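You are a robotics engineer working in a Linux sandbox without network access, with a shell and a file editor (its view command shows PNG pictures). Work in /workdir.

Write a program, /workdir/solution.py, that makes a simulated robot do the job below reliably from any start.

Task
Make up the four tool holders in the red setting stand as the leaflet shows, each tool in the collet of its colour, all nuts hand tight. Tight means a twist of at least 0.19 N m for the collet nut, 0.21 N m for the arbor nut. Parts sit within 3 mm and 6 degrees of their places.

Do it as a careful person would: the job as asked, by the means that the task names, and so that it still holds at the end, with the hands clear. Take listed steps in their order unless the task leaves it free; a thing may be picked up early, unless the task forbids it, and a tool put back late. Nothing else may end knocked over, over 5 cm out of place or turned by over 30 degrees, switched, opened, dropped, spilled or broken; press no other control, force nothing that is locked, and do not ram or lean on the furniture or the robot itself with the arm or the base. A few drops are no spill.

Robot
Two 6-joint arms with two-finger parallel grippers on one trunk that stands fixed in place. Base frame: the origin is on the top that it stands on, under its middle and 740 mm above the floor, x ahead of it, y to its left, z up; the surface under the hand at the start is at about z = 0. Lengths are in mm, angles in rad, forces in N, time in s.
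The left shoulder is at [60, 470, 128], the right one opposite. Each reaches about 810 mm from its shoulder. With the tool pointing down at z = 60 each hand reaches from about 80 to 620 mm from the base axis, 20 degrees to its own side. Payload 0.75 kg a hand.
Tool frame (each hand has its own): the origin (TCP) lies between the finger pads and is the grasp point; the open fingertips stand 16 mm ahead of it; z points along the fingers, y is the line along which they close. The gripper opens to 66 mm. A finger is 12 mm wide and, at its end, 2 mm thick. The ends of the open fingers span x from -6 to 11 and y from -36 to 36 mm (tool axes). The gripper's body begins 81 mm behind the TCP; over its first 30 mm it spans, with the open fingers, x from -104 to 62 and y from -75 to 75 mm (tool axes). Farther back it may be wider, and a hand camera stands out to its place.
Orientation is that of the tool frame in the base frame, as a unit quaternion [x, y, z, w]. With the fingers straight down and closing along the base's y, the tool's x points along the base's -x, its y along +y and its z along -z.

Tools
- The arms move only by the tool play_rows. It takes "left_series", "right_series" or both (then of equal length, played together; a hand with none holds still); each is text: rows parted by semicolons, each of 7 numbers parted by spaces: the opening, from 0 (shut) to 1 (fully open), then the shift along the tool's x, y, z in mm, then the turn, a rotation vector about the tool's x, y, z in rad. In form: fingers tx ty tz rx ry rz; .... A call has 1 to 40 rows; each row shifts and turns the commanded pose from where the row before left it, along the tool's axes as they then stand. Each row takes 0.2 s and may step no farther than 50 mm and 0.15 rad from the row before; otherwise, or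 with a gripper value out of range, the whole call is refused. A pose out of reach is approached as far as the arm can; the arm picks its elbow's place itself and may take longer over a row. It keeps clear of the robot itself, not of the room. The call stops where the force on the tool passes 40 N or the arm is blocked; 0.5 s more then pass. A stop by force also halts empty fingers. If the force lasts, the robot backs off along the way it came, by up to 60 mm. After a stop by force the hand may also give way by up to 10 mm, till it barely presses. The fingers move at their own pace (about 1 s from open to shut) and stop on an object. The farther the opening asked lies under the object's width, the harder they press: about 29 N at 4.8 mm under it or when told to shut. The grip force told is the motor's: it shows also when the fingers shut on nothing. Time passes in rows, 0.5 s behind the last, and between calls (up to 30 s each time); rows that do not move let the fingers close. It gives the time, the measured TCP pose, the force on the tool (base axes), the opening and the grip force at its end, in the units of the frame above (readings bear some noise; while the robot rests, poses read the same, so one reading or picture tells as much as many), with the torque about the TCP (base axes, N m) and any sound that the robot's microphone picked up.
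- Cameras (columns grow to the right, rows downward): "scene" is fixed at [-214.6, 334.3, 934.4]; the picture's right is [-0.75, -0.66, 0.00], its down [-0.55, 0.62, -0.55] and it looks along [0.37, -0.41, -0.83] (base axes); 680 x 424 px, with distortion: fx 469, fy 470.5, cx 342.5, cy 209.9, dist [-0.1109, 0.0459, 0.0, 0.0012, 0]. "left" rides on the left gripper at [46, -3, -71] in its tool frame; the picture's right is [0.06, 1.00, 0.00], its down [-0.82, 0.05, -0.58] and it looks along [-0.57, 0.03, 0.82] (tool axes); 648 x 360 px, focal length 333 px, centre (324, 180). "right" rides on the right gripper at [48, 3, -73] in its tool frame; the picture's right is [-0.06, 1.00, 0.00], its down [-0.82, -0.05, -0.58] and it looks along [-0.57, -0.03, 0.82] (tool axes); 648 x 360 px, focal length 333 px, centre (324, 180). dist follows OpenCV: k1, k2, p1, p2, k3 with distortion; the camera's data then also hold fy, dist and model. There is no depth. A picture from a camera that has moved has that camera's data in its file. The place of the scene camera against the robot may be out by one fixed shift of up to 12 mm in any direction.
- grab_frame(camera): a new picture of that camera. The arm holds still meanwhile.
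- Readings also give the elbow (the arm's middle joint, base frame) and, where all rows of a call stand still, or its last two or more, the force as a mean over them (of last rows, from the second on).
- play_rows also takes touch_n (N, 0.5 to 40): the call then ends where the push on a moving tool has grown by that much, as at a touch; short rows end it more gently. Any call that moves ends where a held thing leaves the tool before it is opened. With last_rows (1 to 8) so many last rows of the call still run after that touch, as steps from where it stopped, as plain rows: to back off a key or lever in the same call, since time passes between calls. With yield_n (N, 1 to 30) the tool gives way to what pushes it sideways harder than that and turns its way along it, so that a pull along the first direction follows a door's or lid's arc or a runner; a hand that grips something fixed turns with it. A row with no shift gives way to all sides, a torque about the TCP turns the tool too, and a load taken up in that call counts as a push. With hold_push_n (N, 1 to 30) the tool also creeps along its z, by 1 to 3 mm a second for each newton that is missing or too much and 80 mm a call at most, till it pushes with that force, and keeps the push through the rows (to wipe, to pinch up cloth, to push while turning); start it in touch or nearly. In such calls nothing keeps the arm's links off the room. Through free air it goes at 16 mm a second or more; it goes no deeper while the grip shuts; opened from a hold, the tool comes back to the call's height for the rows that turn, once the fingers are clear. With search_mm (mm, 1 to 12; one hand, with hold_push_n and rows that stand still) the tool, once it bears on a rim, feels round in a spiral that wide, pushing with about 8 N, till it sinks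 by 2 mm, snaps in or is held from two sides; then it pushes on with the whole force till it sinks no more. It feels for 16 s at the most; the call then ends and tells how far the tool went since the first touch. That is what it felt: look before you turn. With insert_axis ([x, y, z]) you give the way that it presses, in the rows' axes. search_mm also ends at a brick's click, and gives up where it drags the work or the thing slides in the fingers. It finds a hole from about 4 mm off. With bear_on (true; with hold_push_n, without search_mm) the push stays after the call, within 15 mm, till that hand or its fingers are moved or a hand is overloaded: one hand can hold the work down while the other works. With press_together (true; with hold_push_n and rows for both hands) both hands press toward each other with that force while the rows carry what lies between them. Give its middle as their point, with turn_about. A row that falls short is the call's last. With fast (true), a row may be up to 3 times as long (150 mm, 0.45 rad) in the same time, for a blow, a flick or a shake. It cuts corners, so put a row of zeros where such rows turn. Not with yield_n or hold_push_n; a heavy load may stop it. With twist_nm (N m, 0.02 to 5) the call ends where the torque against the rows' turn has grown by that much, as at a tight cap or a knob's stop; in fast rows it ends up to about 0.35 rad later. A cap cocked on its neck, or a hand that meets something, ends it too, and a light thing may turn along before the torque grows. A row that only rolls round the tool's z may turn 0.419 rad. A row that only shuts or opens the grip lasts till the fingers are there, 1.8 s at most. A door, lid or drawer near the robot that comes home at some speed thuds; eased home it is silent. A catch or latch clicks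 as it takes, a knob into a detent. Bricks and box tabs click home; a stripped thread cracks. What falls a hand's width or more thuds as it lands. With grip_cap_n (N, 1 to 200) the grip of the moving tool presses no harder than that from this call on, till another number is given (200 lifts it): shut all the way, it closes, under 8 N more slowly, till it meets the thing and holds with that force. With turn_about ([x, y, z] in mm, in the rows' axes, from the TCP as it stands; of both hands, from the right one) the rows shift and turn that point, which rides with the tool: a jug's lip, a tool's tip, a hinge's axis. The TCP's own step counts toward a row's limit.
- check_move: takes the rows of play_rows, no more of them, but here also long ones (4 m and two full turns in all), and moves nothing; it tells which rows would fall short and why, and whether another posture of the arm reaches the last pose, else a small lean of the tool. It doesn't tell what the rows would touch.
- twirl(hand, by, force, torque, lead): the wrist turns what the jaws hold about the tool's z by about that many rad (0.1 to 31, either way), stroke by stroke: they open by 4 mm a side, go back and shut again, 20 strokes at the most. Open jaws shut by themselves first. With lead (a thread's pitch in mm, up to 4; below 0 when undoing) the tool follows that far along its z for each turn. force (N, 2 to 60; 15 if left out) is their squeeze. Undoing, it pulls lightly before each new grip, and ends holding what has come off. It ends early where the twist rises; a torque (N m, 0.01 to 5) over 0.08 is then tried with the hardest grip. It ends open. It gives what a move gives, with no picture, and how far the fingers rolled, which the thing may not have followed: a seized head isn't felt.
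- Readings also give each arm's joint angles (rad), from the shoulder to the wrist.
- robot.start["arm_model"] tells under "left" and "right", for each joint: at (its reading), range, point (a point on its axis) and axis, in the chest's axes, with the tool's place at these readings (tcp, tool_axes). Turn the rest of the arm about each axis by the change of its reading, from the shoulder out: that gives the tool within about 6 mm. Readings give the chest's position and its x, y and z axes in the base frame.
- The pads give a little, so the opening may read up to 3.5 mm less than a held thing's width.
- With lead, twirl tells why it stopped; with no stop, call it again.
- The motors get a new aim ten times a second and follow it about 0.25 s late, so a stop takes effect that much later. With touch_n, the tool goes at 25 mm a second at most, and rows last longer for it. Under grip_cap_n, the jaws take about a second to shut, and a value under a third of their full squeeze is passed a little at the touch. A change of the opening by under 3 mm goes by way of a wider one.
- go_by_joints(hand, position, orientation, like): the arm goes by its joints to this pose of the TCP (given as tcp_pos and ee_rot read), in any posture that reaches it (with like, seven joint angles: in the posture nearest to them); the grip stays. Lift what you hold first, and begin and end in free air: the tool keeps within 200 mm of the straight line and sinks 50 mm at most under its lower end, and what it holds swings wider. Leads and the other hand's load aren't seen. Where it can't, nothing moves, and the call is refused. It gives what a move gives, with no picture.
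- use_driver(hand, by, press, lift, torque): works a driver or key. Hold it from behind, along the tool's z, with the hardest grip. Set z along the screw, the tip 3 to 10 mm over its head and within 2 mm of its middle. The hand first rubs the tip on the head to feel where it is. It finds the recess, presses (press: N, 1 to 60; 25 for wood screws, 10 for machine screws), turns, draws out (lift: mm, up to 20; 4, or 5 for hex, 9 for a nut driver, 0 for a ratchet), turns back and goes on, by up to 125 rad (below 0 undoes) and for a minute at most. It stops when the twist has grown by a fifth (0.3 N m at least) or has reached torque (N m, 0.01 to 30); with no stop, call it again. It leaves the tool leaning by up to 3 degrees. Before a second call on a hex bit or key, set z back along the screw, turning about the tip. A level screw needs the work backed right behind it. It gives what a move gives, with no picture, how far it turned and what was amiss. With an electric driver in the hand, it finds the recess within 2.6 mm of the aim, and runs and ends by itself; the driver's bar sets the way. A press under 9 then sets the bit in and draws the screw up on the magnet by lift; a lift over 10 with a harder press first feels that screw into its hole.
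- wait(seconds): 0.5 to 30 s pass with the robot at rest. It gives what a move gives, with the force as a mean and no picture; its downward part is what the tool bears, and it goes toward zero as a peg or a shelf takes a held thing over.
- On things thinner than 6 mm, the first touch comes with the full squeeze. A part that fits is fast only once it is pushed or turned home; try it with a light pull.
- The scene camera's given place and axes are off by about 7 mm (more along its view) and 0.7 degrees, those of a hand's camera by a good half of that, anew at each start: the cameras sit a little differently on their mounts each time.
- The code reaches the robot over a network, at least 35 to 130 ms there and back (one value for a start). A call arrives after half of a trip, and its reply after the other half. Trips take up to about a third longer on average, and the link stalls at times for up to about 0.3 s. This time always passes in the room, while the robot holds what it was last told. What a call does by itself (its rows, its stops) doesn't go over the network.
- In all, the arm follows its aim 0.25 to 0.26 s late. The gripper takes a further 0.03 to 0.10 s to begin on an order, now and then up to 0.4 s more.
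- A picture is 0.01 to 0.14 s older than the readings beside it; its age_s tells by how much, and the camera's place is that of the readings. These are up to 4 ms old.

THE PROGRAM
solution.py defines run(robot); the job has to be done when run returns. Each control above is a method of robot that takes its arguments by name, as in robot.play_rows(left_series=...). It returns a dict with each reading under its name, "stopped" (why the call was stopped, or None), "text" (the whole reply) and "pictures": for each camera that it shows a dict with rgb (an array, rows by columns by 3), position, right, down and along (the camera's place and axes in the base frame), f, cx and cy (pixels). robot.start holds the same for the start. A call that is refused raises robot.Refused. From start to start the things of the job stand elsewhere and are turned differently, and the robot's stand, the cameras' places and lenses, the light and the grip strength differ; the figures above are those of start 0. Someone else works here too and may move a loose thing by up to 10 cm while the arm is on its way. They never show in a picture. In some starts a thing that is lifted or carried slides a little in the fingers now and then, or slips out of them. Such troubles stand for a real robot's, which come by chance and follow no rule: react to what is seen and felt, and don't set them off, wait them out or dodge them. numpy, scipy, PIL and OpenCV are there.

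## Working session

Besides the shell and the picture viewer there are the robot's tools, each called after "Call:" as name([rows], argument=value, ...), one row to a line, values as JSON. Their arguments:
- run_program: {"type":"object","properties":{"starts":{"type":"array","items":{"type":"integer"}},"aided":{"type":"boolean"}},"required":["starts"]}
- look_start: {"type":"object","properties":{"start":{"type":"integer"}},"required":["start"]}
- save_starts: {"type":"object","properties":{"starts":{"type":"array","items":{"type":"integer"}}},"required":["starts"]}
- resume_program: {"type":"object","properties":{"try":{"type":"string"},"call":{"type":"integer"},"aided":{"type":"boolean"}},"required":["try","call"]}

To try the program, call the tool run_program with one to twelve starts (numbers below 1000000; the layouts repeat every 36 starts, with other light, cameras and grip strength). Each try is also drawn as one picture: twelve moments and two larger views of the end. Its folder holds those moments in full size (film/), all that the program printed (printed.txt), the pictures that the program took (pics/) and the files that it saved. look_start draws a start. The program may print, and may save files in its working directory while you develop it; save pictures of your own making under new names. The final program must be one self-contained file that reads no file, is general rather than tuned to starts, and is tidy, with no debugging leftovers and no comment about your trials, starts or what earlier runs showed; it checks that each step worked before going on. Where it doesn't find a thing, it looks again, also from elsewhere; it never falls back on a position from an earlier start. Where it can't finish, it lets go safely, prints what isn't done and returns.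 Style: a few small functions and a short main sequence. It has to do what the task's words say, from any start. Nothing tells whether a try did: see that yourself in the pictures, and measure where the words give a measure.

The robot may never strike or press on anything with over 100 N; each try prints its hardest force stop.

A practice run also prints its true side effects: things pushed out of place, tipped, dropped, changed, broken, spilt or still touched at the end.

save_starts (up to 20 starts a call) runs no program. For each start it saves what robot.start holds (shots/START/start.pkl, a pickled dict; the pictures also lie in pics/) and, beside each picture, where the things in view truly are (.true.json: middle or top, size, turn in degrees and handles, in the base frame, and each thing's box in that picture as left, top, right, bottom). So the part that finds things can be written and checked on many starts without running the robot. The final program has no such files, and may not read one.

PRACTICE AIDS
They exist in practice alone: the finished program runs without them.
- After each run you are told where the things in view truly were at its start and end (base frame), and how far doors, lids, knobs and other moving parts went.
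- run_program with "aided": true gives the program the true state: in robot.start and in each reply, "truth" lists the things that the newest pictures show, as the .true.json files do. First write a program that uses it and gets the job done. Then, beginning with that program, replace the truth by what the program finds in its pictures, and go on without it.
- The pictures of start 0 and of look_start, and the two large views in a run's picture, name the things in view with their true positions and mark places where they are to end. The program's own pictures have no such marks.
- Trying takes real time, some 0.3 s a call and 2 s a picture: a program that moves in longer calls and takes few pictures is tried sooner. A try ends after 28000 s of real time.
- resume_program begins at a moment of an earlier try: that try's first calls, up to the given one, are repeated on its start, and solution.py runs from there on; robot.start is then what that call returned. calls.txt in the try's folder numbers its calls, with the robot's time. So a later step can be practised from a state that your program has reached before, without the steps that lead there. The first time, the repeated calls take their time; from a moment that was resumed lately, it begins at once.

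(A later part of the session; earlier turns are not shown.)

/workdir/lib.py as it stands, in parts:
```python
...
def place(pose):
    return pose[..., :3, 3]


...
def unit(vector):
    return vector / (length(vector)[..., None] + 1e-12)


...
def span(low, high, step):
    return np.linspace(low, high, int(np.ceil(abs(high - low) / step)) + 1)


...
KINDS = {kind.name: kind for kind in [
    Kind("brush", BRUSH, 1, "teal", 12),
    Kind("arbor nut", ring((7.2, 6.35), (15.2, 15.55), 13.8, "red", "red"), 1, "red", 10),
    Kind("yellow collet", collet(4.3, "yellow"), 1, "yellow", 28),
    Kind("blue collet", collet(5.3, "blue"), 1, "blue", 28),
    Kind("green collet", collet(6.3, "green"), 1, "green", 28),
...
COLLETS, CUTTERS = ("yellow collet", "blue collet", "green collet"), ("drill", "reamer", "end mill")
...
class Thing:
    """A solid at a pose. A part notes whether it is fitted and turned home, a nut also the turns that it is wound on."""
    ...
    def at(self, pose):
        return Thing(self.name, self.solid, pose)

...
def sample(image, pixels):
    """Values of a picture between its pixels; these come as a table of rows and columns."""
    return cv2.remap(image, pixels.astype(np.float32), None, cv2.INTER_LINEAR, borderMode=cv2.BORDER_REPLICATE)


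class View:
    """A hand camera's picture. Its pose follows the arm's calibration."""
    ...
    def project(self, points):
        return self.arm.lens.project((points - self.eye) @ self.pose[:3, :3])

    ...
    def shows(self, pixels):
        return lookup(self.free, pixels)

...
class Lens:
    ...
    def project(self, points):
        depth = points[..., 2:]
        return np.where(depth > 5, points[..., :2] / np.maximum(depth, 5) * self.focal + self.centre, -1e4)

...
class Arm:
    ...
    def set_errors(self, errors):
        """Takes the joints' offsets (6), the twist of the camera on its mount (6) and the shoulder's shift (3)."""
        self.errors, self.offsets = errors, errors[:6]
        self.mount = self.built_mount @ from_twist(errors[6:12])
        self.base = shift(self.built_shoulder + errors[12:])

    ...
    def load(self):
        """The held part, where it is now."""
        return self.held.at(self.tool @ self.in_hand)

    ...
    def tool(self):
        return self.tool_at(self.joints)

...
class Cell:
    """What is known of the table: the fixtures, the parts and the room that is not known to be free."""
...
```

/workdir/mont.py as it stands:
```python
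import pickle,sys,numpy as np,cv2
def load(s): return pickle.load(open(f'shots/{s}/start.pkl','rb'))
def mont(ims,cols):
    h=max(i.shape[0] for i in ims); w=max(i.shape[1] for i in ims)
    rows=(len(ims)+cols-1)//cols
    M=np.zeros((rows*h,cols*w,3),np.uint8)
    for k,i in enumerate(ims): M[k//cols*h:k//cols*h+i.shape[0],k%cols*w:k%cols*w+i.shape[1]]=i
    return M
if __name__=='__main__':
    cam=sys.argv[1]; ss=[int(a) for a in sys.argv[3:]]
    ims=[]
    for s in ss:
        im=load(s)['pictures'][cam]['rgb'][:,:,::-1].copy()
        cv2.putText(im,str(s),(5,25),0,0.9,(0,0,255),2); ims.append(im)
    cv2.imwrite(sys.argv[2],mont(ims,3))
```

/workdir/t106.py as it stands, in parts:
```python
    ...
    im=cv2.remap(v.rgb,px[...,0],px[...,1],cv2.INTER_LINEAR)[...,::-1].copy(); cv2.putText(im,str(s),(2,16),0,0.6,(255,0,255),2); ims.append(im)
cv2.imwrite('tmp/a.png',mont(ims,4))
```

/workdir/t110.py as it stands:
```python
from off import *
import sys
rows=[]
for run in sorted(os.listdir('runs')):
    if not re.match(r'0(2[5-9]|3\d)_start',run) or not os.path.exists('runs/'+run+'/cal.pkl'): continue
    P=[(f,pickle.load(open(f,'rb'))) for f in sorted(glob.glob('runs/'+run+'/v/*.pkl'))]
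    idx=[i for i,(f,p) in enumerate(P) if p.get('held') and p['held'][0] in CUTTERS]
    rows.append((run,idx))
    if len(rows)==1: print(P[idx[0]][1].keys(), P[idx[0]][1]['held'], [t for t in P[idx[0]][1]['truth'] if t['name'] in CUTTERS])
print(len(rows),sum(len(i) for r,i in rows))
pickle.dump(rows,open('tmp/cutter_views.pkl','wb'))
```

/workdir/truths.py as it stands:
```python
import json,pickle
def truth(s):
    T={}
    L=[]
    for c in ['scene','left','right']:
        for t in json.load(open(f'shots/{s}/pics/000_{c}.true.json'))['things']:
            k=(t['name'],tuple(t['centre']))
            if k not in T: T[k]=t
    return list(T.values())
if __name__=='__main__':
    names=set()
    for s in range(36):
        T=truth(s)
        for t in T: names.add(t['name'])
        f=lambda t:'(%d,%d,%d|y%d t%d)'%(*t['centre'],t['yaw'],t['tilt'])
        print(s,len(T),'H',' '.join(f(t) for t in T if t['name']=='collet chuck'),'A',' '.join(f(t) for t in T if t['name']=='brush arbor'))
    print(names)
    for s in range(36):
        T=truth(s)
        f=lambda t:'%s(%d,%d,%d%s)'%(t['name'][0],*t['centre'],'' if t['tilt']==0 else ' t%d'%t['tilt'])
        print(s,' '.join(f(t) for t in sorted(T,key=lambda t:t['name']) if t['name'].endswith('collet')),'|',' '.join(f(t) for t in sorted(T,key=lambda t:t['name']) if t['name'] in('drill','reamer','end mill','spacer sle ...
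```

```bash
cd /workdir && sed -i 's/    if len(rows)==1: print.*/    if idx and not globals().get("shown"): shown=1; print(P[idx[0]][1].keys(), P[idx[0]][1]["held"], [t for t in P[idx[0]][1]["truth"] if t["name"] in CUTTERS])/' t110.py && python t110.py; sed -n 130,226p src/e_room.py; sed -n 1,24p src/i_plan.py; sed -n 70,135p src/i_plan.py; grep -n "def fitted" -B3 -A32 src/h_parts.py; grep -n "NEAR_WINDOWS =" src/*.py
```

```text
dict_keys(['side', 'reading', 'gap', 'errors', 'built_mount', 'shoulder', 'grey', 'truth', 't', 'call', 'held']) ('drill', array([[ -0.81,   0.  ,   0.59, -40.99],
       [  0.  ,   1.  ,   0.  ,   0.  ],
       [ -0.59,   0.  ,  -0.81,  57.66],
       [  0.  ,   0.  ,   0.  ,   1.  ]])) [{'name': 'drill', 'centre': [434.0, -433.0, 114.0], 'size': [8.0, 8.0, 95.0], 'yaw': -89.0, 'tilt': 0, 'foot_top_z': [66.0, 161.0]}, {'name': 'reamer', 'centre': [432.0, -288.0, 58.0], 'size': [10.0, 10.0, 100.0], 'yaw': -89.0, 'tilt': 0, 'foot_top_z': [8.0, 108.0]}, {'name': 'end mill', 'centre': [433.0, -360.0, 50.0], 'size': [12.0, 12.0, 83.0], 'yaw': -89.0, 'tilt': 0, 'foot_top_z': [8.0, 91.0]}]
95 542
def steered(arm, joints, point, goals):
    """The joints, with those of the shoulder and the elbow changed so that a point of the tool's frame comes near the goals."""
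    for _ in range(5):
        places = carried(arm.tool_at(joints[:, None] + 0.001 * np.eye(4, 6, -1)), point[None])[:, :, 0]
        slopes = (places[:, 1:] - places[:, :1]) / 0.001
        step = np.linalg.solve(slopes @ slopes.swapaxes(1, 2) + 50 ** 2 * np.eye(3), slopes @ (goals - places[:, 0])[..., None])
        joints[:, :3] = np.clip(joints[:, :3] + np.clip(step[..., 0], -0.4, 0.4), JOINT_LOW[:3] + 0.15, JOINT_HIGH[:3] - 0.1)
    return joints


def low_ways(arm, goal):
    """Yields ways on which the held part keeps low, however the wrist turns meanwhile."""
    point, rng = arm.held.at(arm.in_hand).centre, np.random.default_rng(len(arm.mishaps))
    ends, share = carried(arm.tool_at(np.array([arm.joints, goal])), point[None])[:, 0], np.linspace(0, 1, 7)[:, None]
    for boldness in np.linspace(0.2, 2, 120):
        first, last = ends + boldness * rng.exponential(50, (2, 1)) * UP
        line = first + share * (last - first) + boldness * np.sin(np.pi * share) * [*rng.normal(0, 60, 2), rng.exponential(50)]
        timing = share ** np.exp(np.r_[0, 0, 0, rng.normal(0, 0.6, 3)])
        yield [arm.joints, *steered(arm, arm.joints + timing * (goal - arm.joints), point, line), goal]


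def carrying_cost(arm, path):
    """A part is best carried low and by a short way, so that it cannot fall far."""
    height = carried(arm.tool_at(path) @ arm.in_hand, np.zeros((1, 3)))[:, 0, Z]
    return height.max() + height.mean() + len(path)


def routes(arm, heights, goal):
    """Yields paths to the joints that keep clear of everything: those with room to spare, then the tight ones."""
    load, paths, tight = np.zeros((0, 3)), (joint_line(np.array(corners)) for corners in ways(arm, goal)), []
    if arm.held is not None:
        load = carried(arm.in_hand, arm.held.solid.skin[::15])
        paths = sorted([*paths, *(joint_line(np.array(corners)) for corners in low_ways(arm, goal))], key=lambda path: carrying_cost(arm, path))
    for path in paths:
        if wrist_radius(path).min() < min(100, *wrist_radius(path[[0, -1]])) - 3:
            continue
        kept = arm_clearance(arm, heights, path, max(arm.gap, arm.opening), load)
        tool = place(arm.tool_at(path))
        away = length(tool - tool[0]), length(tool - tool[-1])
        wanted = np.minimum(25, np.minimum(kept[0] + away[0] / 5, kept[-1] + away[1] / 5))
        shortfall = np.maximum(wanted - 5 - kept, 0).sum()
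        if shortfall == 0:
            yield path
        elif not np.any((kept < 0) & (wanted > 15)):
            tight.append((shortfall + 30 * np.sum(kept < 0) + len(path) / 5, path))
    yield from (path for _, path in sorted(tight, key=lambda entry: entry[0])[:5])


def travel(arm, heights, goal, pace=1.0):
    if not arm.command_known:
        arm.renew_command()
    arm.bias = -arm.sag(arm.reading)
    for path in routes(arm, heights, goal):
        path = paced(path, pace)
        if arm.allowed(arm.commanded_poses(arm.commands_for(path)[0])):
            if arm.follow(path):
                return
            raise Trouble("the %s arm was stopped on its way" % arm.side)
    arm.mishaps = np.vstack([arm.mishaps, goal])
    raise Trouble("there is no free way for the %s arm" % arm.side)


def glide(arm, goal, step=15.0, free=True):
    """Moves the tool along a line."""
    path = arm.solve(straight(arm.tool, goal, step))
    if np.isnan(path).any() or np.abs(np.diff(np.vstack([arm.joints, path]), axis=0)).max() > 0.8:
        arm.mishaps = np.vstack([arm.mishaps, arm.joints])
        raise Trouble("the %s arm cannot reach" % arm.side)
    if not arm.follow(path, free):
        raise Trouble("the %s hand was stopped" % arm.side)


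def settle(arm, goal, tolerance=1.0, point=np.zeros(3), step=15.0):
    """Brings the tool to a pose in free air, correcting till a point of its frame is in place.

    Height counts half. Returns how far off the point stays.
    """
    misses = []
    for _ in range(8):
        glide(arm, goal, step)
        misses.append(carried(arm.tool, point[None])[0] - carried(goal, point[None])[0])
        blocked = len(misses) > 2 and length(misses[-1]) > 4 and length(np.ptp(misses[-3:], axis=0)) < 2
        if blocked or length(misses[-1] * [1, 1, 0.5]) < tolerance:
            break
    dbg("settle", len(misses), misses[-1])
    return length(misses[-1] * [1, 1, 0.5])


def descend(arm):
    """Lowers the hand till it, or what it holds, rests on something."""
    for _ in range(30):
        height = arm.tool[Z, 3]
        glide(arm, shift(-12 * UP) @ arm.tool, 6, free=False)
        if arm.tool[Z, 3] > height - 4:
            return


# ---------------------------------------------------------------- planning a move

class Grip:
    """A way to hold a part: at a height of its axis, with the tool tilted from that axis and drawn back by some depth."""

    def __init__(self, height, width, tilt, depth, cost, about=Y):
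        self.height, self.width, self.tilt, self.cost = height, width, tilt, cost
        self.in_hand = shift([1.2, 0, depth]) @ spin(about, np.pi + tilt) @ shift(-height * UP)


def grips(height, width, tilts, depths=(0,), cost=0.0):
    """Grips with the tool tilted either way; those with the camera beneath the hand see less and cost more."""
    return [Grip(height, width, np.radians(side * tilt), depth, cost + min(tilt, 90) / 30 + depth / 4 + 3 * (30 < side * tilt < 90))
            for tilt in tilts for side in ((1, -1) if tilt else (1,)) for depth in depths]


def end_grips(width, depths):
    """Grips from end to end, for a short part on its side."""
    return [Grip(width / 2, width, tilt, depth, 6, about=X) for tilt in (-np.pi / 2, np.pi / 2) for depth in depths]


SLIGHT, STEEP, ACROSS = (0, 12, 24), (40, 50, 60, 70, 80, 90), (60, 75, 90, 105, 120, 135)
SLANT, OVER = (35, 45, 55), (125, 135, 145)   # these set a fallen part upright, a quarter turn at a time
HOLDER_GRIPS = (grips(10, 45, STEEP, (0, 8)) + grips(10, 45, (105, 120, 135), (0, 8))
        self.arm, self.grip, self.tool, self.hover, self.opening, self.cost = arm, grip, tool, hover, opening, cost

    def move_by(self, motion):
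        self.tool, self.hover = motion @ self.tool, motion @ self.hover

    def raised(self, height):
        """The tool on its way down from above, when it is still so high."""
        share = min(1.0, height / (self.hover[Z, 3] - self.tool[Z, 3]))
        return self.tool @ from_twist(share * to_twist(inverse(self.tool) @ self.hover))


def hovers(arm, tools, where, margin):
    """Tool poses above the given ones and their joints. Where the arm's reach ends, they lean a little about the part's foot."""
    poses = shift(where.rise * UP) @ tools
    joints = arm.solve(poses, margin)
    across = np.cross(unit((where.foot - place(arm.base)) * [1, 1, 0]), UP)
    for lean in (0.1, 0.2) if where.name not in CUTTERS else ():
        short = np.isnan(joints[:, 0])
        poses[short] = from_twist(np.r_[lean * across, where.foot + where.rise * UP]) @ shift(-where.foot) @ tools[short]
        joints[short] = arm.solve(poses[short], margin)
    return poses, joints


def awkwardness(arm, joints):
    """A cost for postures near earlier mishaps or near the arm's own foot."""
    joints = np.nan_to_num(joints)
    return arm.shunned(joints) + np.interp(foot_gap(arm, joints), [-6, 2, 8, 20], [99, 8, 2, 0])


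def body_risk(arm, heights, joints):
    return np.interp(heights.clearance(body_points(arm, joints)), [0, 2.5, 5, 10, 15, 25], [99, 9, 4, 1.5, 0.5, 0])


def finger_risk(heights, tools, opening):
    return np.interp(heights.clearance(carried(tools, finger_points(opening))), [-2.5, 0, 2.5, 5, 10], [99, 7, 3, 1, 0])


def stance(arm, grip, where, in_hand=None, prefer=lambda joints: 0.1 * np.abs(joints[:, 5])):
    """The best way round a part's axis to hold it at a place, or None."""
    tools = where.pose @ spin(Z, circle(48)) @ inverse(grip.in_hand if in_hand is None else in_hand)
    margin = 0.1 if in_hand is None else 0.03
    joints = arm.solve(tools, margin)
    reached = ~np.isnan(joints[:, 0]) & (np.abs(tools[:, Z, Y]) < 0.45) & (tools[:, Z, Z] < 0.1)
    if not reached.any():
        return None
    tools, joints = tools[reached], joints[reached]
    above, above_joints = hovers(arm, tools, where, 0.7 * margin)
    cost = grip.cost + 6 * np.abs(tools[:, Z, Y]) + 0.3 * np.abs(joints[:, 3]) + prefer(joints) + 10 * length(above[:, :3, Z] - tools[:, :3, Z])
    cost += WEIGHTS.get(where.name, 0.5) * np.maximum(length((place(tools) - place(arm.base))[:, :2]) - 540, 0) / 90
    cost += awkwardness(arm, joints) + awkwardness(arm, above_joints) + body_risk(arm, where.heights, joints)
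    cost += np.where(np.abs(above_joints - joints).max(1) < 0.8, 0, 99)
    openings = np.minimum(grip.width + np.array([16, 7]), OPEN)
    costs = cost + [finger_risk(where.heights, tools, opening) for opening in openings] + [[0], [1.5]]
    wide, best = np.unravel_index(costs.argmin(), costs.shape)
    return Stance(arm, grip, tools[best], above[best], openings[wide], costs.min()) if costs.min() < 99 else None


def stances(where, ways):
    """The stances at a place for ways of holding, these being pairs of arm and grip."""
    return {way: found for way in ways if (found := stance(*way, where))}


def cheapest(first, second):
    """The cost and the way of holding that serve two places best."""
    return min([(first[way].cost + second[way].cost, way) for way in first if way in second], key=lambda entry: entry[0], default=(np.inf, None))

145-    return gmean(np.maximum(np.bincount(direction, votes, 4) / (counts + 2), 0) + 0.01, weights=np.clip(counts, [15, 0, 15, 0], 15))
146-
147-
148:def fitted(views, thing, others, doubt, windows):
149-    """The thing moved onto its edges, and how well it then matches the views (0 to 1). These may disagree a little."""
150-    if abs(thing.axis[Z]) < 0.95:
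151-        thing, windows = nudged(views, thing, others), FINE_WINDOWS
152-    thing = moved_onto(views, thing, others, doubt, windows)
153-    each = [evidence(view, moved_onto([view], thing, others, doubt_of(0.03, 1.5), (4, 2)) if len(views) > 1 else thing, others) for view in views]
154-    return thing, gmean(each or [0.01]) * min(1.0, colour_fit(views, thing, others) / 0.7)
155-
156-
157-def resting_doubt(thing):
158-    """How far off a first guess at a resting thing may be."""
159-    if abs(thing.axis[Z]) > 0.995:
160-        return doubt_of(0.05 if thing.name in CUTTERS else 0.01, [4, 4, 1])
161-    return doubt_of([0.1, 0.1, 0.01], [3, 4, 4])
162-
163-
164-def best_views(views, heights, thing, count=3):
165-    worth = np.array([view_worth(view, heights, thing.centre[None])[0] for view in views])
166-    return [views[k] for k in np.argsort(-worth)[:count] if worth[k] > 0]
167-
168-
169-def polished(views, thing, others):
170-    """The best fit of a thing, from starts that slope a little differently."""
171-    about = unit(np.cross(UP, thing.axis))
172-    starts = [thing.at(from_twist(np.r_[slope * about, thing.mark]) @ shift(-thing.mark) @ thing.pose) for slope in span(-0.24, 0.24, 0.12)]
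173-    return max((fitted(views, start, others, resting_doubt(start), FAR_WINDOWS) for start in starts), key=lambda entry: entry[1])
174-
175-
176-def candidates(cell, views, kind, slopes, near=None):
177-    """What may be parts of a kind in the views, apart from the known things: pairs of thing and match."""
178-    heights, taken, found = cell.heights(), cell.around(), []
179-    for pose in guesses(cell, views, kind, heights, slopes, near):
180-        thing = Thing(kind.name, kind.solid, pose)
```

```bash
cd /workdir && sed -n 95,147p src/h_parts.py; grep -n "WINDOWS" src/*.py | head; cat runs/034_start87/held.txt | grep -n reamer | head -30
```

```text
    """How well the views show the thing's materials where they should be (0 to 1)."""
    fits, materials = [np.zeros(0)], [np.zeros(0)]
    for view in views:
        pixels = view.project(thing.skin()[::len(thing.solid.skin) // 700 + 1])
        pixels = pixels[view.shows(pixels)]
        _, which, _, material = first_hits([thing] + others, view.eye, view.rays(pixels))
        telling = (which == 0) & (material > NAMES.index("steel"))
        if telling.any():
            fits.append(likeness(view.hsv(sample(view.rgb, pixels[telling][None]))[0], material[telling]))
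            materials.append(material[telling])
    fits, materials = np.concatenate(fits), np.concatenate(materials)
    share = 85 if thing.name in CUTTERS else 45
    shown = [fits[materials == material] for material in np.unique(materials)]
    return min([np.percentile(own, share) for own in shown if len(own) >= 8], default=0.5)


def alignment(view, pixels, across):
    """How well the view's grain runs along edges that are expected at some pixels (up to 1)."""
    (u, v), grain = unit(across).T, sample(view.grain, pixels)
    return (u * u - v * v) * grain[..., 0] + 2 * u * v * grain[..., 1]


def nudged(views, thing, others):
    """A lying thing, shifted and turned a little so that its outline, not the gleams on it, will be fitted."""
    steps = grid(span(-9, 9, 1.5), span(-9, 9, 1.5), [0], span(-0.125, 0.125, 0.025))
    motions = shift(thing.centre + steps[:, :3]) @ spin(Z, steps[:, 3]) @ shift(-thing.centre)
    votes = [np.zeros((len(motions), 1))]
    for view in views:
        points, across, _ = (found[::2] for found in visible_edges(view, [thing], others))
        votes += [alignment(view, view.project(carried(motions, points)), across)] if len(points) else []
    return thing.at(motions[np.argmax(np.hstack(votes).mean(1) - 0.003 * length(steps * [1, 1, 1, 50]))] @ thing.pose)


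def moved_onto(views, thing, others, doubt, windows):
    middle = shift(thing.solid.middle * UP)
    return thing.at(fit_edges(views, [thing], others, thing.pose @ middle, doubt, windows)[0] @ inverse(middle))


def evidence(view, thing, others):
    """How well a view shows a thing's edges (0 to 1). Unless it is slim, each direction counts, so one long edge will not do."""
    points, across, materials = visible_edges(view, [thing], others)
    if len(points) < 10:
        return 0.01
    pixels, along = view.project(points), view.project(thing.centre + thing.axis) - view.project(thing.centre)
    off, sure = find_edges(view, pixels, across, materials, 2)
    votes = (sure * (np.abs(off) < 1.2) + alignment(view, pixels[None], across)[0]) / 2
    if thing.name in CUTTERS:
        return max(0.01, votes.mean() * min(0.7, 2 * length(np.cross(thing.axis, unit(view.eye - thing.centre)))))
    direction = np.round((np.arctan2(*across.T) - np.arctan2(*along)) / (np.pi / 4)).astype(int) % 4
    counts = np.bincount(direction, minlength=4)
    return gmean(np.maximum(np.bincount(direction, votes, 4) / (counts + 2), 0) + 0.01, weights=np.clip(counts, [15, 0, 15, 0], 15))


src/h_parts.py:8:FAR_WINDOWS, NEAR_WINDOWS, FINE_WINDOWS = (5, 3.5, 2.5, 2), (10, 7, 5, 3, 2), (4, 3, 2, 2)
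src/h_parts.py:151:        thing, windows = nudged(views, thing, others), FINE_WINDOWS
src/h_parts.py:173:    return max((fitted(views, start, others, resting_doubt(start), FAR_WINDOWS) for start in starts), key=lambda entry: entry[1])
src/h_parts.py:183:            thing, match = fitted(own, thing, taken, resting_doubt(thing), FAR_WINDOWS)
src/h_parts.py:237:        if near and fitted(near, thing, cell.around([thing]), resting_doubt(thing), NEAR_WINDOWS)[1] < ABSENT:
src/j_work.py:8:    seen, match = max((fitted(views, start, cell.around([thing]), doubt, NEAR_WINDOWS) for start in starts), key=lambda entry: entry[1])
src/j_work.py:76:        pose, _, share = fit_edges([view], [arm.held.at(start @ arm.in_hand)], [], start, doubt, NEAR_WINDOWS)
64:[ 575.5 c606] play_rows reamer [ 462.4 -419.5  113.1] 0.5 true ([454.0, -423.0, 96.0], 1) gap 8.6 F [-0.3, 0.8, -3.4]
65:[ 578.5 c610] play_rows reamer [ 310.9 -131.8  211.1] 0.8 true ([307.0, -133.0, 196.0], 3) gap 8.7 F [-0.2, -6.8, -2.8]
66:[ 579.4 c613] play_rows reamer [ 309.9 -128.6  208.6] 0.8 true ([307.0, -130.0, 193.0], 6) gap 9.1 F [5.4, -3.5, 3.2]
67:[ 580.2 c615] play_rows reamer [ 306.5 -126.   208. ] 0.8 true ([304.0, -129.0, 193.0], 9) gap 9.7 F [5.9, -4.6, 4.2]
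68:[ 581.0 c617] play_rows reamer [ 305.1 -126.2  205.9] 0.5 true ([304.0, -129.0, 191.0], 10) gap 10.0 F [8.8, -4.2, 5.8]
69:[ 581.8 c619] play_rows reamer [ 304.4 -125.6  205.9] 0.3 true ([303.0, -129.0, 191.0], 10) gap 10.5 F [6.8, -8.4, 0.0]
70:[ 582.6 c621] play_rows reamer [ 302.7 -126.1  206. ] 0.5 true ([302.0, -129.0, 191.0], 10) gap 10.6 F [7.4, -9.5, -0.5]
71:[ 583.5 c623] play_rows reamer [ 302.3 -125.9  206. ] 0.4 true ([302.0, -129.0, 191.0], 11) gap 10.7 F [7.7, -10.3, -0.7]
72:[ 584.3 c625] play_rows reamer [ 301.3 -123.7  206.8] 0.1 true ([301.0, -128.0, 191.0], 13) gap 11.1 F [8.5, -8.8, -0.5]
73:[ 586.1 c627] play_rows reamer [ 297.4 -119.7  204.9] 2.4 true ([300.0, -126.0, 190.0], 17) gap 13.1 F [9.3, -4.0, 16.4]
74:[ 586.9 c629] play_rows reamer [ 297.1 -118.3  205.7] 0.6 true ([299.0, -125.0, 190.0], 18) gap 13.6 F [5.1, -9.7, -2.4]
75:[ 587.7 c631] play_rows reamer [ 297.4 -119.   206.8] 0.4 true ([299.0, -125.0, 192.0], 17) gap 12.7 F [7.9, -6.1, -1.9]
76:[ 588.6 c633] play_rows reamer [ 300.  -119.9  209.7] 0.5 true ([300.0, -126.0, 193.0], 15) gap 12.2 F [7.6, -4.8, -0.8]
77:[ 589.4 c635] play_rows reamer [ 301.2 -120.4  207.6] 0.4 true ([301.0, -127.0, 192.0], 15) gap 11.7 F [6.6, -4.4, 5.6]
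78:[ 590.2 c637] play_rows reamer [ 301.9 -122.1  206.1] 0.3 true ([301.0, -128.0, 190.0], 14) gap 11.6 F [7.3, -3.1, 5.6]
79:[ 592.0 c639] play_rows reamer [ 305.5 -120.7  204.4] 2.1 true ([304.0, -128.0, 189.0], 15) gap 11.6 F [7.3, -3.0, 19.5]
80:[ 592.8 c641] play_rows reamer [ 301.7 -125.4  207.4] 0.2 true ([300.0, -130.0, 192.0], 12) gap 10.8 F [5.5, -8.4, -0.7]
81:[ 593.6 c643] play_rows reamer [ 301.3 -125.9  207.4] 0.1 true ([300.0, -130.0, 191.0], 12) gap 10.9 F [8.0, -3.6, 3.8]
82:[ 594.5 c645] play_rows reamer [ 301.1 -126.1  206.5] 0.1 true ([299.0, -131.0, 190.0], 12) gap 11.0 F [8.2, -3.5, 8.4]
83:[ 595.3 c647] play_rows reamer [ 300.7 -126.1  206.5] 0.4 true ([299.0, -131.0, 190.0], 13) gap 11.0 F [4.9, -8.6, -0.1]
84:[ 596.1 c649] play_rows reamer [ 300.7 -125.9  206.2] 0.2 true ([299.0, -131.0, 191.0], 13) gap 11.0 F [11.2, -1.8, 3.1]
85:[ 596.9 c651] play_rows reamer [ 300.8 -125.8  206.2] 0.1 true ([299.0, -131.0, 191.0], 13) gap 11.0 F [7.5, -8.2, -3.0]
86:[ 597.7 c653] play_rows reamer [ 300.4 -125.6  207.1] 0.0 true ([299.0, -130.0, 191.0], 13) gap 11.0 F [7.0, -7.2, -2.7]
87:[ 598.5 c655] play_rows reamer [ 301.1 -124.6  207.7] 0.3 true ([299.0, -130.0, 192.0], 13) gap 11.1 F [6.2, -9.8, -0.4]
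88:[ 600.3 c657] play_rows reamer [ 300.6 -120.2  202.5] 2.5 true ([299.0, -128.0, 188.0], 18) gap 12.8 F [10.0, -3.9, 17.5]
89:[ 601.3 c659] play_rows reamer [ 297.  -120.4  204.7] 0.5 true ([297.0, -128.0, 190.0], 18) gap 13.0 F [5.3, -9.3, -0.3]
90:[ 602.1 c661] play_rows reamer [ 297.  -120.4  204.7] 0.5 true ([297.0, -128.0, 190.0], 18) gap 13.0 F [9.9, -1.3, 1.9]
91:[ 603.0 c663] play_rows reamer [ 299.3 -122.1  206.4] 0.3 true ([298.0, -129.0, 191.0], 16) gap 11.5 F [8.8, -2.2, 0.3]
92:[ 604.8 c665] play_rows reamer [ 301.  -122.3  205.4] 2.3 true ([299.0, -130.0, 190.0], 16) gap 11.6 F [7.2, -2.9, 12.9]
93:[ 605.6 c667] play_rows reamer [ 300.6 -123.   207.4] 0.5 true ([298.0, -130.0, 192.0], 15) gap 10.8 F [3.7, -9.3, -3.9]
```

```bash
cd /workdir && cat > t111.py <<'EOF'
from off import *
rows=pickle.load(open('tmp/cutter_views.pkl','rb')); out=[]
for run,idx in rows:
    if not idx: continue
    s=int(run.split('start')[1]); d='runs/'+run
    for i in idx:
        p=pickle.load(open(d+'/v/%03d.pkl'%i,'rb')); out.append((run,i,p))
pickle.dump(out,open('tmp/cutter_info.pkl','wb'))
EOF
python t111.py; cat > t112lib.py <<'EOF'
from off import *
_cells={}
def view_of(run,i,p):
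    s=int(run.split('start')[1])%36
    if s not in _cells:
        class R: start=load(s)
        _cells[s]=Cell(R)
    a=[a for a in _cells[s].arms if a.side==p['side']][0]
    a.built_mount,a.built_shoulder=p['built_mount'],p['shoulder']; a.set_errors(p['errors']); a.lens.grey=p['grey']
    v=View(a,cv2.imread('runs/%s/v/%03d.png'%(run,i))[...,::-1].copy(),p['reading'],p['gap']); v.n=i
    n,ih=p['held']; a.held=Thing(n,KINDS[n].solid,None); a.in_hand=ih; a.reading=p['reading']; a.gap=p['gap']
    return v,a
EOF
cat > t112.py <<'EOF'
from t112lib import *
info=pickle.load(open('tmp/cutter_info.pkl','rb'))
ims={n:[] for n in CUTTERS}
for run,i,p in info:
    v,a=view_of(run,i,p); c=a.held.at(v.tool@a.in_hand)
    side=unit(np.cross(c.axis,v.eye-c.mark)); turns=span(-0.9,0.9,0.3)[:,None]
    heights=span(-25,125,0.5); facing=np.sin(turns)*side+np.cos(turns)*np.cross(side,c.axis)
    px=v.project(place(c.pose)+heights[:,None,None]*c.axis+c.solid.radius*facing)
    strip=sample(v.rgb,px)*v.shows(px)[...,None]
    tilt=np.degrees(np.arctan2(a.in_hand[0,2],-a.in_hand[2,2]))
    ims[c.name].append((tilt,strip.transpose(1,0,2)[1::2]))
cols=[]
for n in CUTTERS:
    L=sorted(ims[n],key=lambda e:e[0]); print(n,len(L),np.round([e[0] for e in L][::10]))
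    im=np.vstack([np.vstack([e[1],np.zeros((1,301,3),np.uint8)]) for e in L]); cols.append(im)
H=max(len(c) for c in cols)
cv2.imwrite('tmp/a.png',cv2.resize(np.hstack([np.pad(c,((0,H-len(c)),(0,10),(0,0))) for c in cols])[...,::-1],None,fx=1.5,fy=1.3))
EOF
python t112.py
```

```text
drill 222 [-90. -24. -24. -24. -24. -24.  -0.  -0.  -0.   0.   0.   0.  35.  36.  36.  36.  48.  48.  48.  48.  60.  60.  90.]
reamer 166 [-90. -24. -24. -24. -12. -12. -11.  -0.   0.   0.   0.   0.  36.  36.  48.  48.  48.]
end mill 154 [-105.  -24.  -24.  -12.  -12.   -0.   -0.   -0.    0.    0.    0.    0.    0.    0.   36.  105.]
```

View /workdir/tmp/a.png

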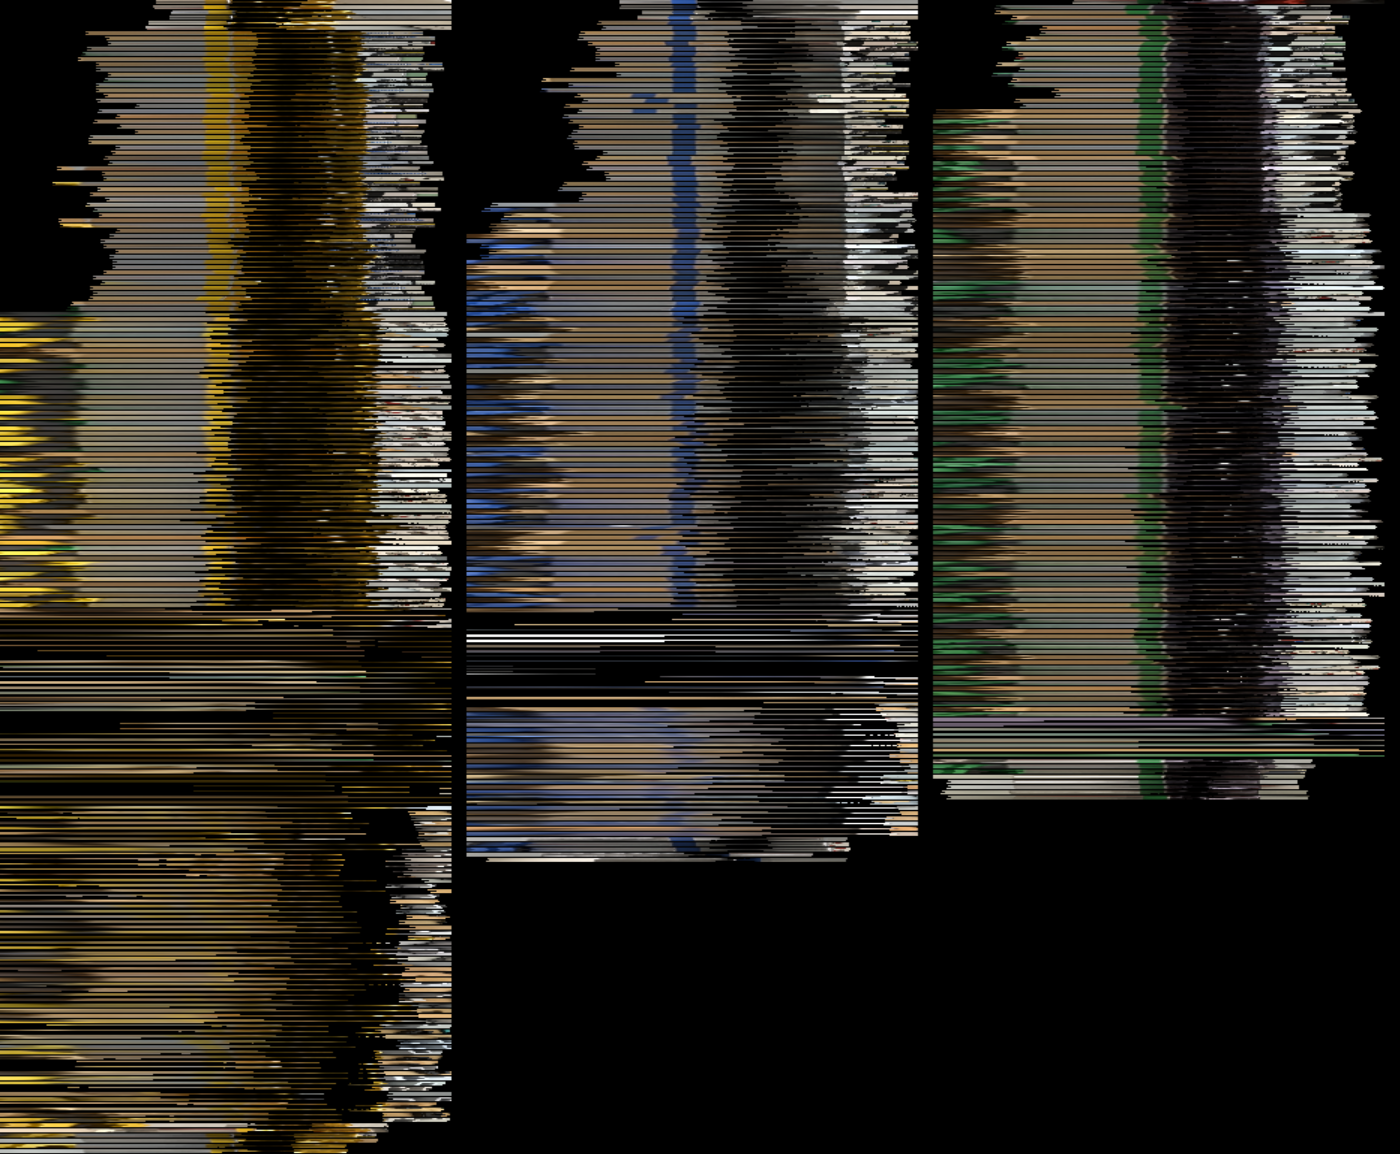

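```bash
cd /workdir && cat > t113.py <<'EOF'
import re,glob,numpy as np
np.set_printoptions(suppress=True,precision=0)
pat=re.compile(r'\[\s*([\d.]+) c(\d+)\] (\w+) ([a-z ]+) \[([^\]]+)\] ([\d.]+) true \(\[([^\]]+)\], (\d+)\) gap ([\d.]+)')
n=0
for f in sorted(glob.glob('runs/0[23]*_start*/held.txt')):
    if int(f[5:8])<26: continue
    eps=[];last=None
    for l in open(f):
        m=pat.match(l)
        if not m: continue
        t,c,name=float(m[1]),int(m[2]),m[4]; b=np.array(m[5].split(),float); tr=np.array(m[7].split(','),float)
        if last is None or name!=last[0] or c-last[1]>12: eps.append([])
        eps[-1].append((c,name,b,tr,float(m[6]),int(m[8]),float(m[9]))); last=(name,c)
    for e in eps:
        n+=1
        dz=np.array([x[2][2]-x[3][2] for x in e]); ok=np.array([x[6]>3 for x in e])
        if ok.any() and np.abs(dz[ok]).max()>8 and np.abs(dz[ok]).max()<40:
            print(f[5:16],e[0][1],'c',e[0][0],'n',len(e),'dz',dz[ok][:14],'gap',e[0][6],e[-1][6])
print(n)
EOF
python t113.py | cut -c1-170 | head -70
```

```text
026_start18 chuck c 375 n 9 dz [1. 1. 1. 0. 0. 1. 1. 1. 9.] gap 43.5 60.9
026_start18 chuck c 496 n 7 dz [-0.  2.  0.  1.  1.  0.  8.] gap 45.4 61.2
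026_start18 yellow collet c 553 n 43 dz [ 1.  0.  1.  1. -1. -0.  0.  0.  0.  0. -0. -1. -0. -0.] gap 24.0 40.4
026_start18 blue collet c 661 n 14 dz [ 2.  0. -0.  1.  1. -1.  1. -1.  0. -0.  0.  0.  0. 10.] gap 23.8 40.8
026_start18 drill c 763 n 27 dz [ 0.  2. -1. -1. -2. -1. -1. -1. -1. -1. -1. -1. -3. -2.] gap 6.1 24.5
026_start18 reamer c 926 n 13 dz [16.  2.  2.  1.  1.  1.  2.  1.  2.  2.  1.  1.  1.] gap 8.7 25.6
026_start19 arbor c 464 n 8 dz [-0. -0. -1. -1. -2. -1. -2.  8.] gap 35.4 50.9
026_start19 chuck c 523 n 11 dz [ 0.  0.  0. -1. -0.  1. -0. -0. -0. -0.  9.] gap 44.7 61.2
026_start19 yellow collet c 835 n 11 dz [ 1. -0.  1.  1.  1.  0.  1.  2.  1.  0. 11.] gap 24.0 40.5
026_start19 blue collet c 879 n 9 dz [ 3.  1.  1.  1.  1.  2.  1.  1. 14.] gap 23.9 40.8
026_start19 green collet c 919 n 11 dz [2. 2. 0. 1. 1. 1. 1. 2. 1. 1. 9.] gap 23.7 40.5
026_start9/ arbor c 425 n 11 dz [ 0. -2. -1. -1. -1. -0.  1.  0. -1.  0. 12.] gap 44.4 61.8
026_start9/ chuck c 497 n 10 dz [ 1. -2. -1.  0. -0. -1.  0.  1.  1. 12.] gap 44.0 61.2
026_start9/ chuck c 611 n 10 dz [ 1. -3. -2. -3. -2. -2. -2. -2. -2.  9.] gap 42.7 60.7
026_start9/ yellow collet c 672 n 7 dz [ 1.  0. -0.  0.  1.  1.  9.] gap 24.0 40.9
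026_start9/ blue collet c 718 n 12 dz [ 1.  1. -1.  1.  1.  1. -0.  0.  0.  1.  2. 12.] gap 23.5 41.4
027_start20 arbor c 224 n 7 dz [ 1.  0.  0. -0. -1. -2.  8.] gap 35.7 51.5
027_start20 chuck c 279 n 10 dz [ 1. -0.  0.  1.  0.  0. -1.  1.  0. 10.] gap 44.4 61.4
027_start20 chuck c 343 n 11 dz [ 1. -2. -2. -2. -2. -2. -2. -2. -2. -1.  9.] gap 44.7 61.1
027_start20 chuck c 403 n 7 dz [1. 0. 1. 0. 0. 0. 9.] gap 43.1 61.4
027_start20 blue collet c 554 n 8 dz [ 3.  1.  1.  1.  0.  1.  0. 12.] gap 24.3 41.2
027_start20 green collet c 594 n 9 dz [1. 1. 1. 1. 0. 0. 1. 0. 8.] gap 23.9 41.0
027_start21 chuck c 456 n 11 dz [ 0.  1.  0.  0.  1.  0. -0.  1.  1.  1.  9.] gap 31.9 48.0
027_start21 chuck c 523 n 9 dz [ 1. -1.  0. -0. -1. -0. -1. -1. 10.] gap 44.9 61.0
027_start21 chuck c 690 n 8 dz [ 1. -0. -0. -1. -1. -1. -1.  9.] gap 31.5 47.4
027_start21 green collet c 881 n 12 dz [ 1. -0.  0.  1. -1.  2.  0.  1. -0.  0.  0. 10.] gap 24.2 40.8
027_start22 arbor c 229 n 11 dz [ 1. -0. -2. -0. -0. -1. -1. -0. -0. -0.  8.] gap 45.1 61.1
027_start22 chuck c 297 n 8 dz [ 0. -0. -0. -2. -0. -1. -1.  9.] gap 42.2 61.2
027_start22 chuck c 351 n 9 dz [ 9. -1. -0. -0.  0. -2. -2. -1.  8.] gap 45.1 60.8
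027_start22 chuck c 409 n 9 dz [24. -1. -1. -2. -2. -1. -1. -2.  6.] gap 31.2 48.1
027_start22 yellow collet c 505 n 12 dz [-1.  0.  0.  1.  1.  0.  1.  1.  1. -0. -0. 11.] gap 22.7 40.6
027_start22 green collet c 596 n 10 dz [-0.  0.  1.  0.  0. -1.  0. -1.  0. 14.] gap 23.6 40.6
027_start22 drill c 638 n 52 dz [ 0.  0.  1.  1. -0. -0.  1.  1.  1. -0. -0. -0. -0. -1.] gap 4.8 24.5
027_start23 arbor c 193 n 8 dz [ 0. -2. -2. -2. -2. -2. -2. 11.] gap 42.7 60.6
027_start23 chuck c 259 n 8 dz [ 1. -2. -1. -2. -2. -2. -2.  9.] gap 42.7 60.8
027_start23 chuck c 322 n 10 dz [ 0. -0.  0.  1.  0.  1.  1.  2.  2. 10.] gap 31.5 47.6
027_start23 chuck c 398 n 8 dz [ 1. -3. -2. -3. -2. -3. -3. 12.] gap 44.8 60.6
027_start23 chuck c 496 n 8 dz [ 2. -1. -1. -0. -1. -1. -1.  9.] gap 42.7 60.9
027_start23 yellow collet c 558 n 11 dz [ 2. -1. -0. -2. -1. -1. -2. -1. -1. -1.  9.] gap 23.8 40.8
027_start23 blue collet c 603 n 14 dz [ 1. -1.  1. -1.  0. -0. -1.  1. -1.  0. -0.  0.  0. 10.] gap 23.8 40.3
027_start23 green collet c 656 n 9 dz [-1.  1.  0.  0. -0.  1.  1.  1. 12.] gap 23.1 41.2
027_start23 reamer c 756 n 30 dz [10. 11.  9. 10.  9.  9. 10. 10. 10. 10. 10. 10. 11.  8.] gap 8.8 25.5
027_start24 arbor c 171 n 14 dz [ 1. -0. -0.  0.  1. -0.  0. -1.  0. -1. -1. -1. -1.  9.] gap 44.9 61.1
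027_start24 blue collet c 670 n 16 dz [ 1. -9.  0.  0. -1. -0. -1.  1. -0.  0.  0. -0. -0.  0.] gap 24.2 41.3
027_start24 drill c 773 n 46 dz [-1. -1.  0. -1. -1. -1. -1. -1. -2. -3. -2. -2. -1. -2.] gap 6.6 23.4
027_start26 arbor c 180 n 8 dz [ 1. -0. -1. -1.  0.  0.  0.  9.] gap 44.5 61.1
027_start26 chuck c 411 n 10 dz [ 1.  1.  0. -1. -1. -0.  0. -1. -0. 10.] gap 45.0 61.3
027_start26 chuck c 679 n 7 dz [ 0. -1. -1. -1.  1.  1. 14.] gap 31.5 47.6
027_start26 yellow collet c 731 n 9 dz [-0.  1.  1.  0.  2.  1.  0.  0.  9.] gap 24.0 41.2
027_start26 green collet c 809 n 7 dz [ 1.  0. -0.  0.  0.  0.  9.] gap 24.1 41.0
027_start27 arbor c 377 n 8 dz [ 0.  0.  1.  1.  1.  0. -0. 13.] gap 42.9 60.6
027_start27 chuck c 695 n 13 dz [-1.  1. -2. -2.  0. -0.  0. -0. -1. -1.  0. -0. 18.] gap 43.4 60.7
027_start27 yellow collet c 762 n 12 dz [ 2. -1. -0. -1. -1. -1. -1. -1.  0. -1. -1.  9.] gap 24.0 40.9
027_start27 blue collet c 808 n 13 dz [ 2.  0. -0. -1. -0. -1.  0. -1.  0.  0. -0. -1. 11.] gap 23.0 41.1
027_start28 chuck c 194 n 8 dz [ 1.  0. -0.  0. -1.  0.  0. 10.] gap 45.2 60.8
027_start28 chuck c 295 n 11 dz [ 1. -2.  0.  1. -0.  0.  1.  0.  0.  0. 10.] gap 45.3 60.7
027_start28 chuck c 508 n 9 dz [-0.  0. -0.  0.  0.  0. -0. -0.  9.] gap 31.7 47.7
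027_start28 yellow collet c 669 n 10 dz [-1. -1.  0. -0. -1.  0. -1.  1.  0.  9.] gap 23.7 40.8
027_start29 chuck c 426 n 8 dz [ 1. -1. -1. -1. -1. -1. -1.  8.] gap 45.1 61.1
027_start29 arbor c 563 n 8 dz [-0. -1. -1. -1.  0.  0.  0. 14.] gap 35.6 51.3
027_start29 chuck c 809 n 13 dz [27.  2. -2. -1. -2. -2. -1. -1. -2. -1. -1. -1. 11.] gap 31.5 48.4
027_start29 chuck c 1343 n 12 dz [ 1.  0.  0. -0.  0. -1.  0.  0. -0. -0.  0.  9.] gap 31.5 48.2
027_start29 yellow collet c 1414 n 14 dz [ 1.  0.  0.  0.  0.  1.  1.  1.  0.  1.  1.  0.  1. 14.] gap 24.2 40.5
027_start29 green collet c 1504 n 8 dz [-0. -3. -0.  0.  0. -0. -0. 13.] gap 23.5 41.4
028_start21 chuck c 368 n 8 dz [ 1.  0.  0. -0. -0.  0. -0.  9.] gap 45.2 60.7
028_start21 chuck c 664 n 10 dz [27. -3.  2. -0. -0.  0. -1. -1. -1. 16.] gap 31.7 48.1
028_start21 yellow collet c 739 n 10 dz [ 0. -1. -1. -1.  0.  0.  0.  0. -0. 13.] gap 23.8 40.8
028_start21 blue collet c 780 n 14 dz [ 2.  1. -2. -1. -0.  1.  0. -1. -0. -0.  0.  1. -0. 10.] gap 24.1 40.8
028_start21 green collet c 834 n 12 dz [ 1. -2. -0.  0. -1. -1.  0. -1.  0. -0.  0.  9.] gap 23.7 41.6
028_start21 reamer c 925 n 10 dz [ -0.   0.  -1.  -2.  -1.  -1.   0.  -2.  -2. -12.] gap 8.6 26.6Traceback (most recent call last):
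  File "/workdir/t113.py", line 18, in <module>
    print(f[5:16],e[0][1],'c',e[0][0],'n',len(e),'dz',dz[ok][:14],'gap',e[0][6],e[-1][6])
    ~~~~~^^^^^^^^^^^^^^^^^^^^^^^^^^^^^^^^^^^^^^^^^^^^^^^^^^^^^^^^^^^^^^^^^^^^^^^^^^^^^^^^
BrokenPipeError: [Errno 32] Broken pipe
```

```bash
cd /workdir && sed -i 's/ok=np.array(\[x\[6\]>3 for x in e\])/ok=np.array([3<x[6]<e[0][6]+6 for x in e])/; s/np.abs(dz\[ok\]).max()>8 and/np.abs(dz[ok]).max()>6.5 and/' t113.py && python t113.py | cut -c1-140 | head -70
```

```text
026_start18 drill c 763 n 27 dz [ 0.  2. -1. -1. -2. -1. -1. -1. -1. -1. -1. -1. -3. -2.] gap 6.1 24.5
026_start18 reamer c 926 n 13 dz [16.  2.  2.  1.  1.  1.  2.  1.  2.  2.  1.  1.] gap 8.7 25.6
026_start18 reamer c 1042 n 28 dz [7. 7. 6. 6. 7. 7. 6. 6. 6. 6. 5. 4. 5. 4.] gap 8.7 25.7
027_start22 chuck c 351 n 9 dz [ 9. -1. -0. -0.  0. -2. -2. -1.] gap 45.1 60.8
027_start22 chuck c 409 n 9 dz [24. -1. -1. -2. -2. -1. -1. -2.] gap 31.2 48.1
027_start22 drill c 638 n 52 dz [ 0.  0.  1.  1. -0. -0.  1.  1.  1. -0. -0. -0. -0. -1.] gap 4.8 24.5
027_start23 reamer c 756 n 30 dz [10. 11.  9. 10.  9.  9. 10. 10. 10. 10. 10. 10. 11.  8.] gap 8.8 25.5
027_start24 blue collet c 670 n 16 dz [ 1. -9.  0.  0. -1. -0. -1.  1. -0.  0.  0. -0. -0.  0.] gap 24.2 41.3
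027_start29 chuck c 809 n 13 dz [27.  2. -2. -1. -2. -2. -1. -1. -2. -1. -1. -1.] gap 31.5 48.4
028_start21 chuck c 664 n 10 dz [27. -3.  2. -0. -0.  0. -1. -1. -1.] gap 31.7 48.1
028_start21 collet nut c 1498 n 15 dz [-0. -8.  8. -1. -1. -1. -1. -1. -0. -1. -2. -2. -1. -1.] gap 41.6 41.0
028_start25 chuck c 481 n 20 dz [ 0.  1.  1.  0. -0.  0.  0.  0.  0. -0.  0. -0. -2. -2.] gap 26.5 36.6
028_start30 chuck c 383 n 7 dz [ 9.  0.  0. -1. -2. -2.] gap 44.7 60.9
028_start32 chuck c 396 n 7 dz [ 0. 11. -5. -5. -6. -5.] gap 42.9 60.8
028_start34 chuck c 396 n 9 dz [29.  1.  0.  1. -0. -0.  0.  0.] gap 29.4 48.0
028_start34 reamer c 714 n 17 dz [0. 3. 9. 3. 2. 2. 3. 2. 2. 2. 2. 2. 3. 2.] gap 6.7 25.8
028_start35 arbor c 340 n 11 dz [-2.  5.  8. -0. -1. -2. -2. -2. -2. -2.] gap 45.6 60.6
029_start30 arbor c 451 n 20 dz [ 2. 11.  6.  6.  7.  7.  6.  7.  7.  7.  7.  6.  6.  7.] gap 45.3 57.4
029_start31 arbor c 234 n 10 dz [-1. -2.  0. -0. 11. 11. 11. 11. 11.] gap 35.7 51.5
029_start31 drill c 937 n 10 dz [ 8. -4. -5. -5. -4. -5. -5. -5. -4.] gap 6.8 24.4
029_start31 drill c 1040 n 10 dz [ 4.  1.  1.  0.  1.  1. 23.] gap 6.2 11.8
029_start42 chuck c 409 n 13 dz [ 6.  9.  9.  9. 12. 11. 12. 11. 11. 11. 11. 10.] gap 24.5 35.9
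029_start42 chuck c 1031 n 18 dz [ 5.  4.  4.  4.  1.  0.  0.  0. -0.  0. -1. -1. -3. -5.] gap 24.7 36.3
030_start40 arbor c 361 n 14 dz [ 2. -1.  0. -1. -0. -1. 28. 27. 21. 21. 20. 20. 20. 20.] gap 45.2 47.2
030_start61 drill c 774 n 57 dz [16. 13. 13. 14. 14. 14. 14. 14. 13. 14. 14. 13. 13. 14.] gap 5.2 16.1
031_start51 arbor c 562 n 11 dz [ 5. 14. 14. 13. 14. 12.  8.  2. -2. -2.] gap 46.2 60.7
031_start58 chuck c 342 n 7 dz [ 9. -1. -2. -2. -2. -2.] gap 31.0 48.0
031_start58 chuck c 410 n 8 dz [10.  1.  1. -0.  0. -1. -1.] gap 44.9 61.2
032_start60 chuck c 446 n 38 dz [ 4.  8.  8. 10. 11. 20. 19. 17. 19. 18. 19. 16. 16. 16.] gap 26.9 12.2
032_start60 chuck c 561 n 8 dz [16. -2.  0. -1. -1. -0. -0.] gap 29.2 48.2
032_start62 chuck c 458 n 9 dz [ 1. -0.  7.  7.  7.  7.  7.  7.] gap 44.9 60.7
032_start65 chuck c 435 n 10 dz [24. -1. -1. -1. -0. -0. -0. -0. -0.] gap 31.3 48.3
032_start68 chuck c 419 n 10 dz [ 2. -1. -0. -0. -0. 26. 26. 26. 26. 26.] gap 45.2 43.0
032_start68 chuck c 469 n 10 dz [27. 25. 24. 10.  9. 10.  9.  4.  4.] gap 31.7 48.0
032_start70 chuck c 359 n 10 dz [18. -0. -0. -0. -1. -0. -0. -1. -1.] gap 31.2 48.5
032_start70 drill c 565 n 15 dz [ 0.  9.  0. -0. -1.  1.  1.  0.  1. -0.  0.  1. -1.  0.] gap 6.8 24.0
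032_start71 chuck c 372 n 19 dz [23. 14.  2.  3.  3.  2.  3.  2.  2.  3.  2. -1. -4. -8.] gap 30.9 43.1
033_start74 yellow collet c 533 n 7 dz [8. 7. 1. 1. 0. 1.] gap 23.8 40.4
033_start75 drill c 686 n 16 dz [-10.  -9.  -8.  -8.  -8.  -9. -14. -14. -14. -14. -13. -14. -14. -13.] gap 6.7 23.8
034_start82 arbor c 234 n 4 dz [37. 38. 38.] gap 15.4 27.7
034_start87 reamer c 606 n 42 dz [17. 15. 16. 15. 15. 15. 15. 15. 16. 15. 16. 15. 17. 16.] gap 8.6 25.7
1632
```

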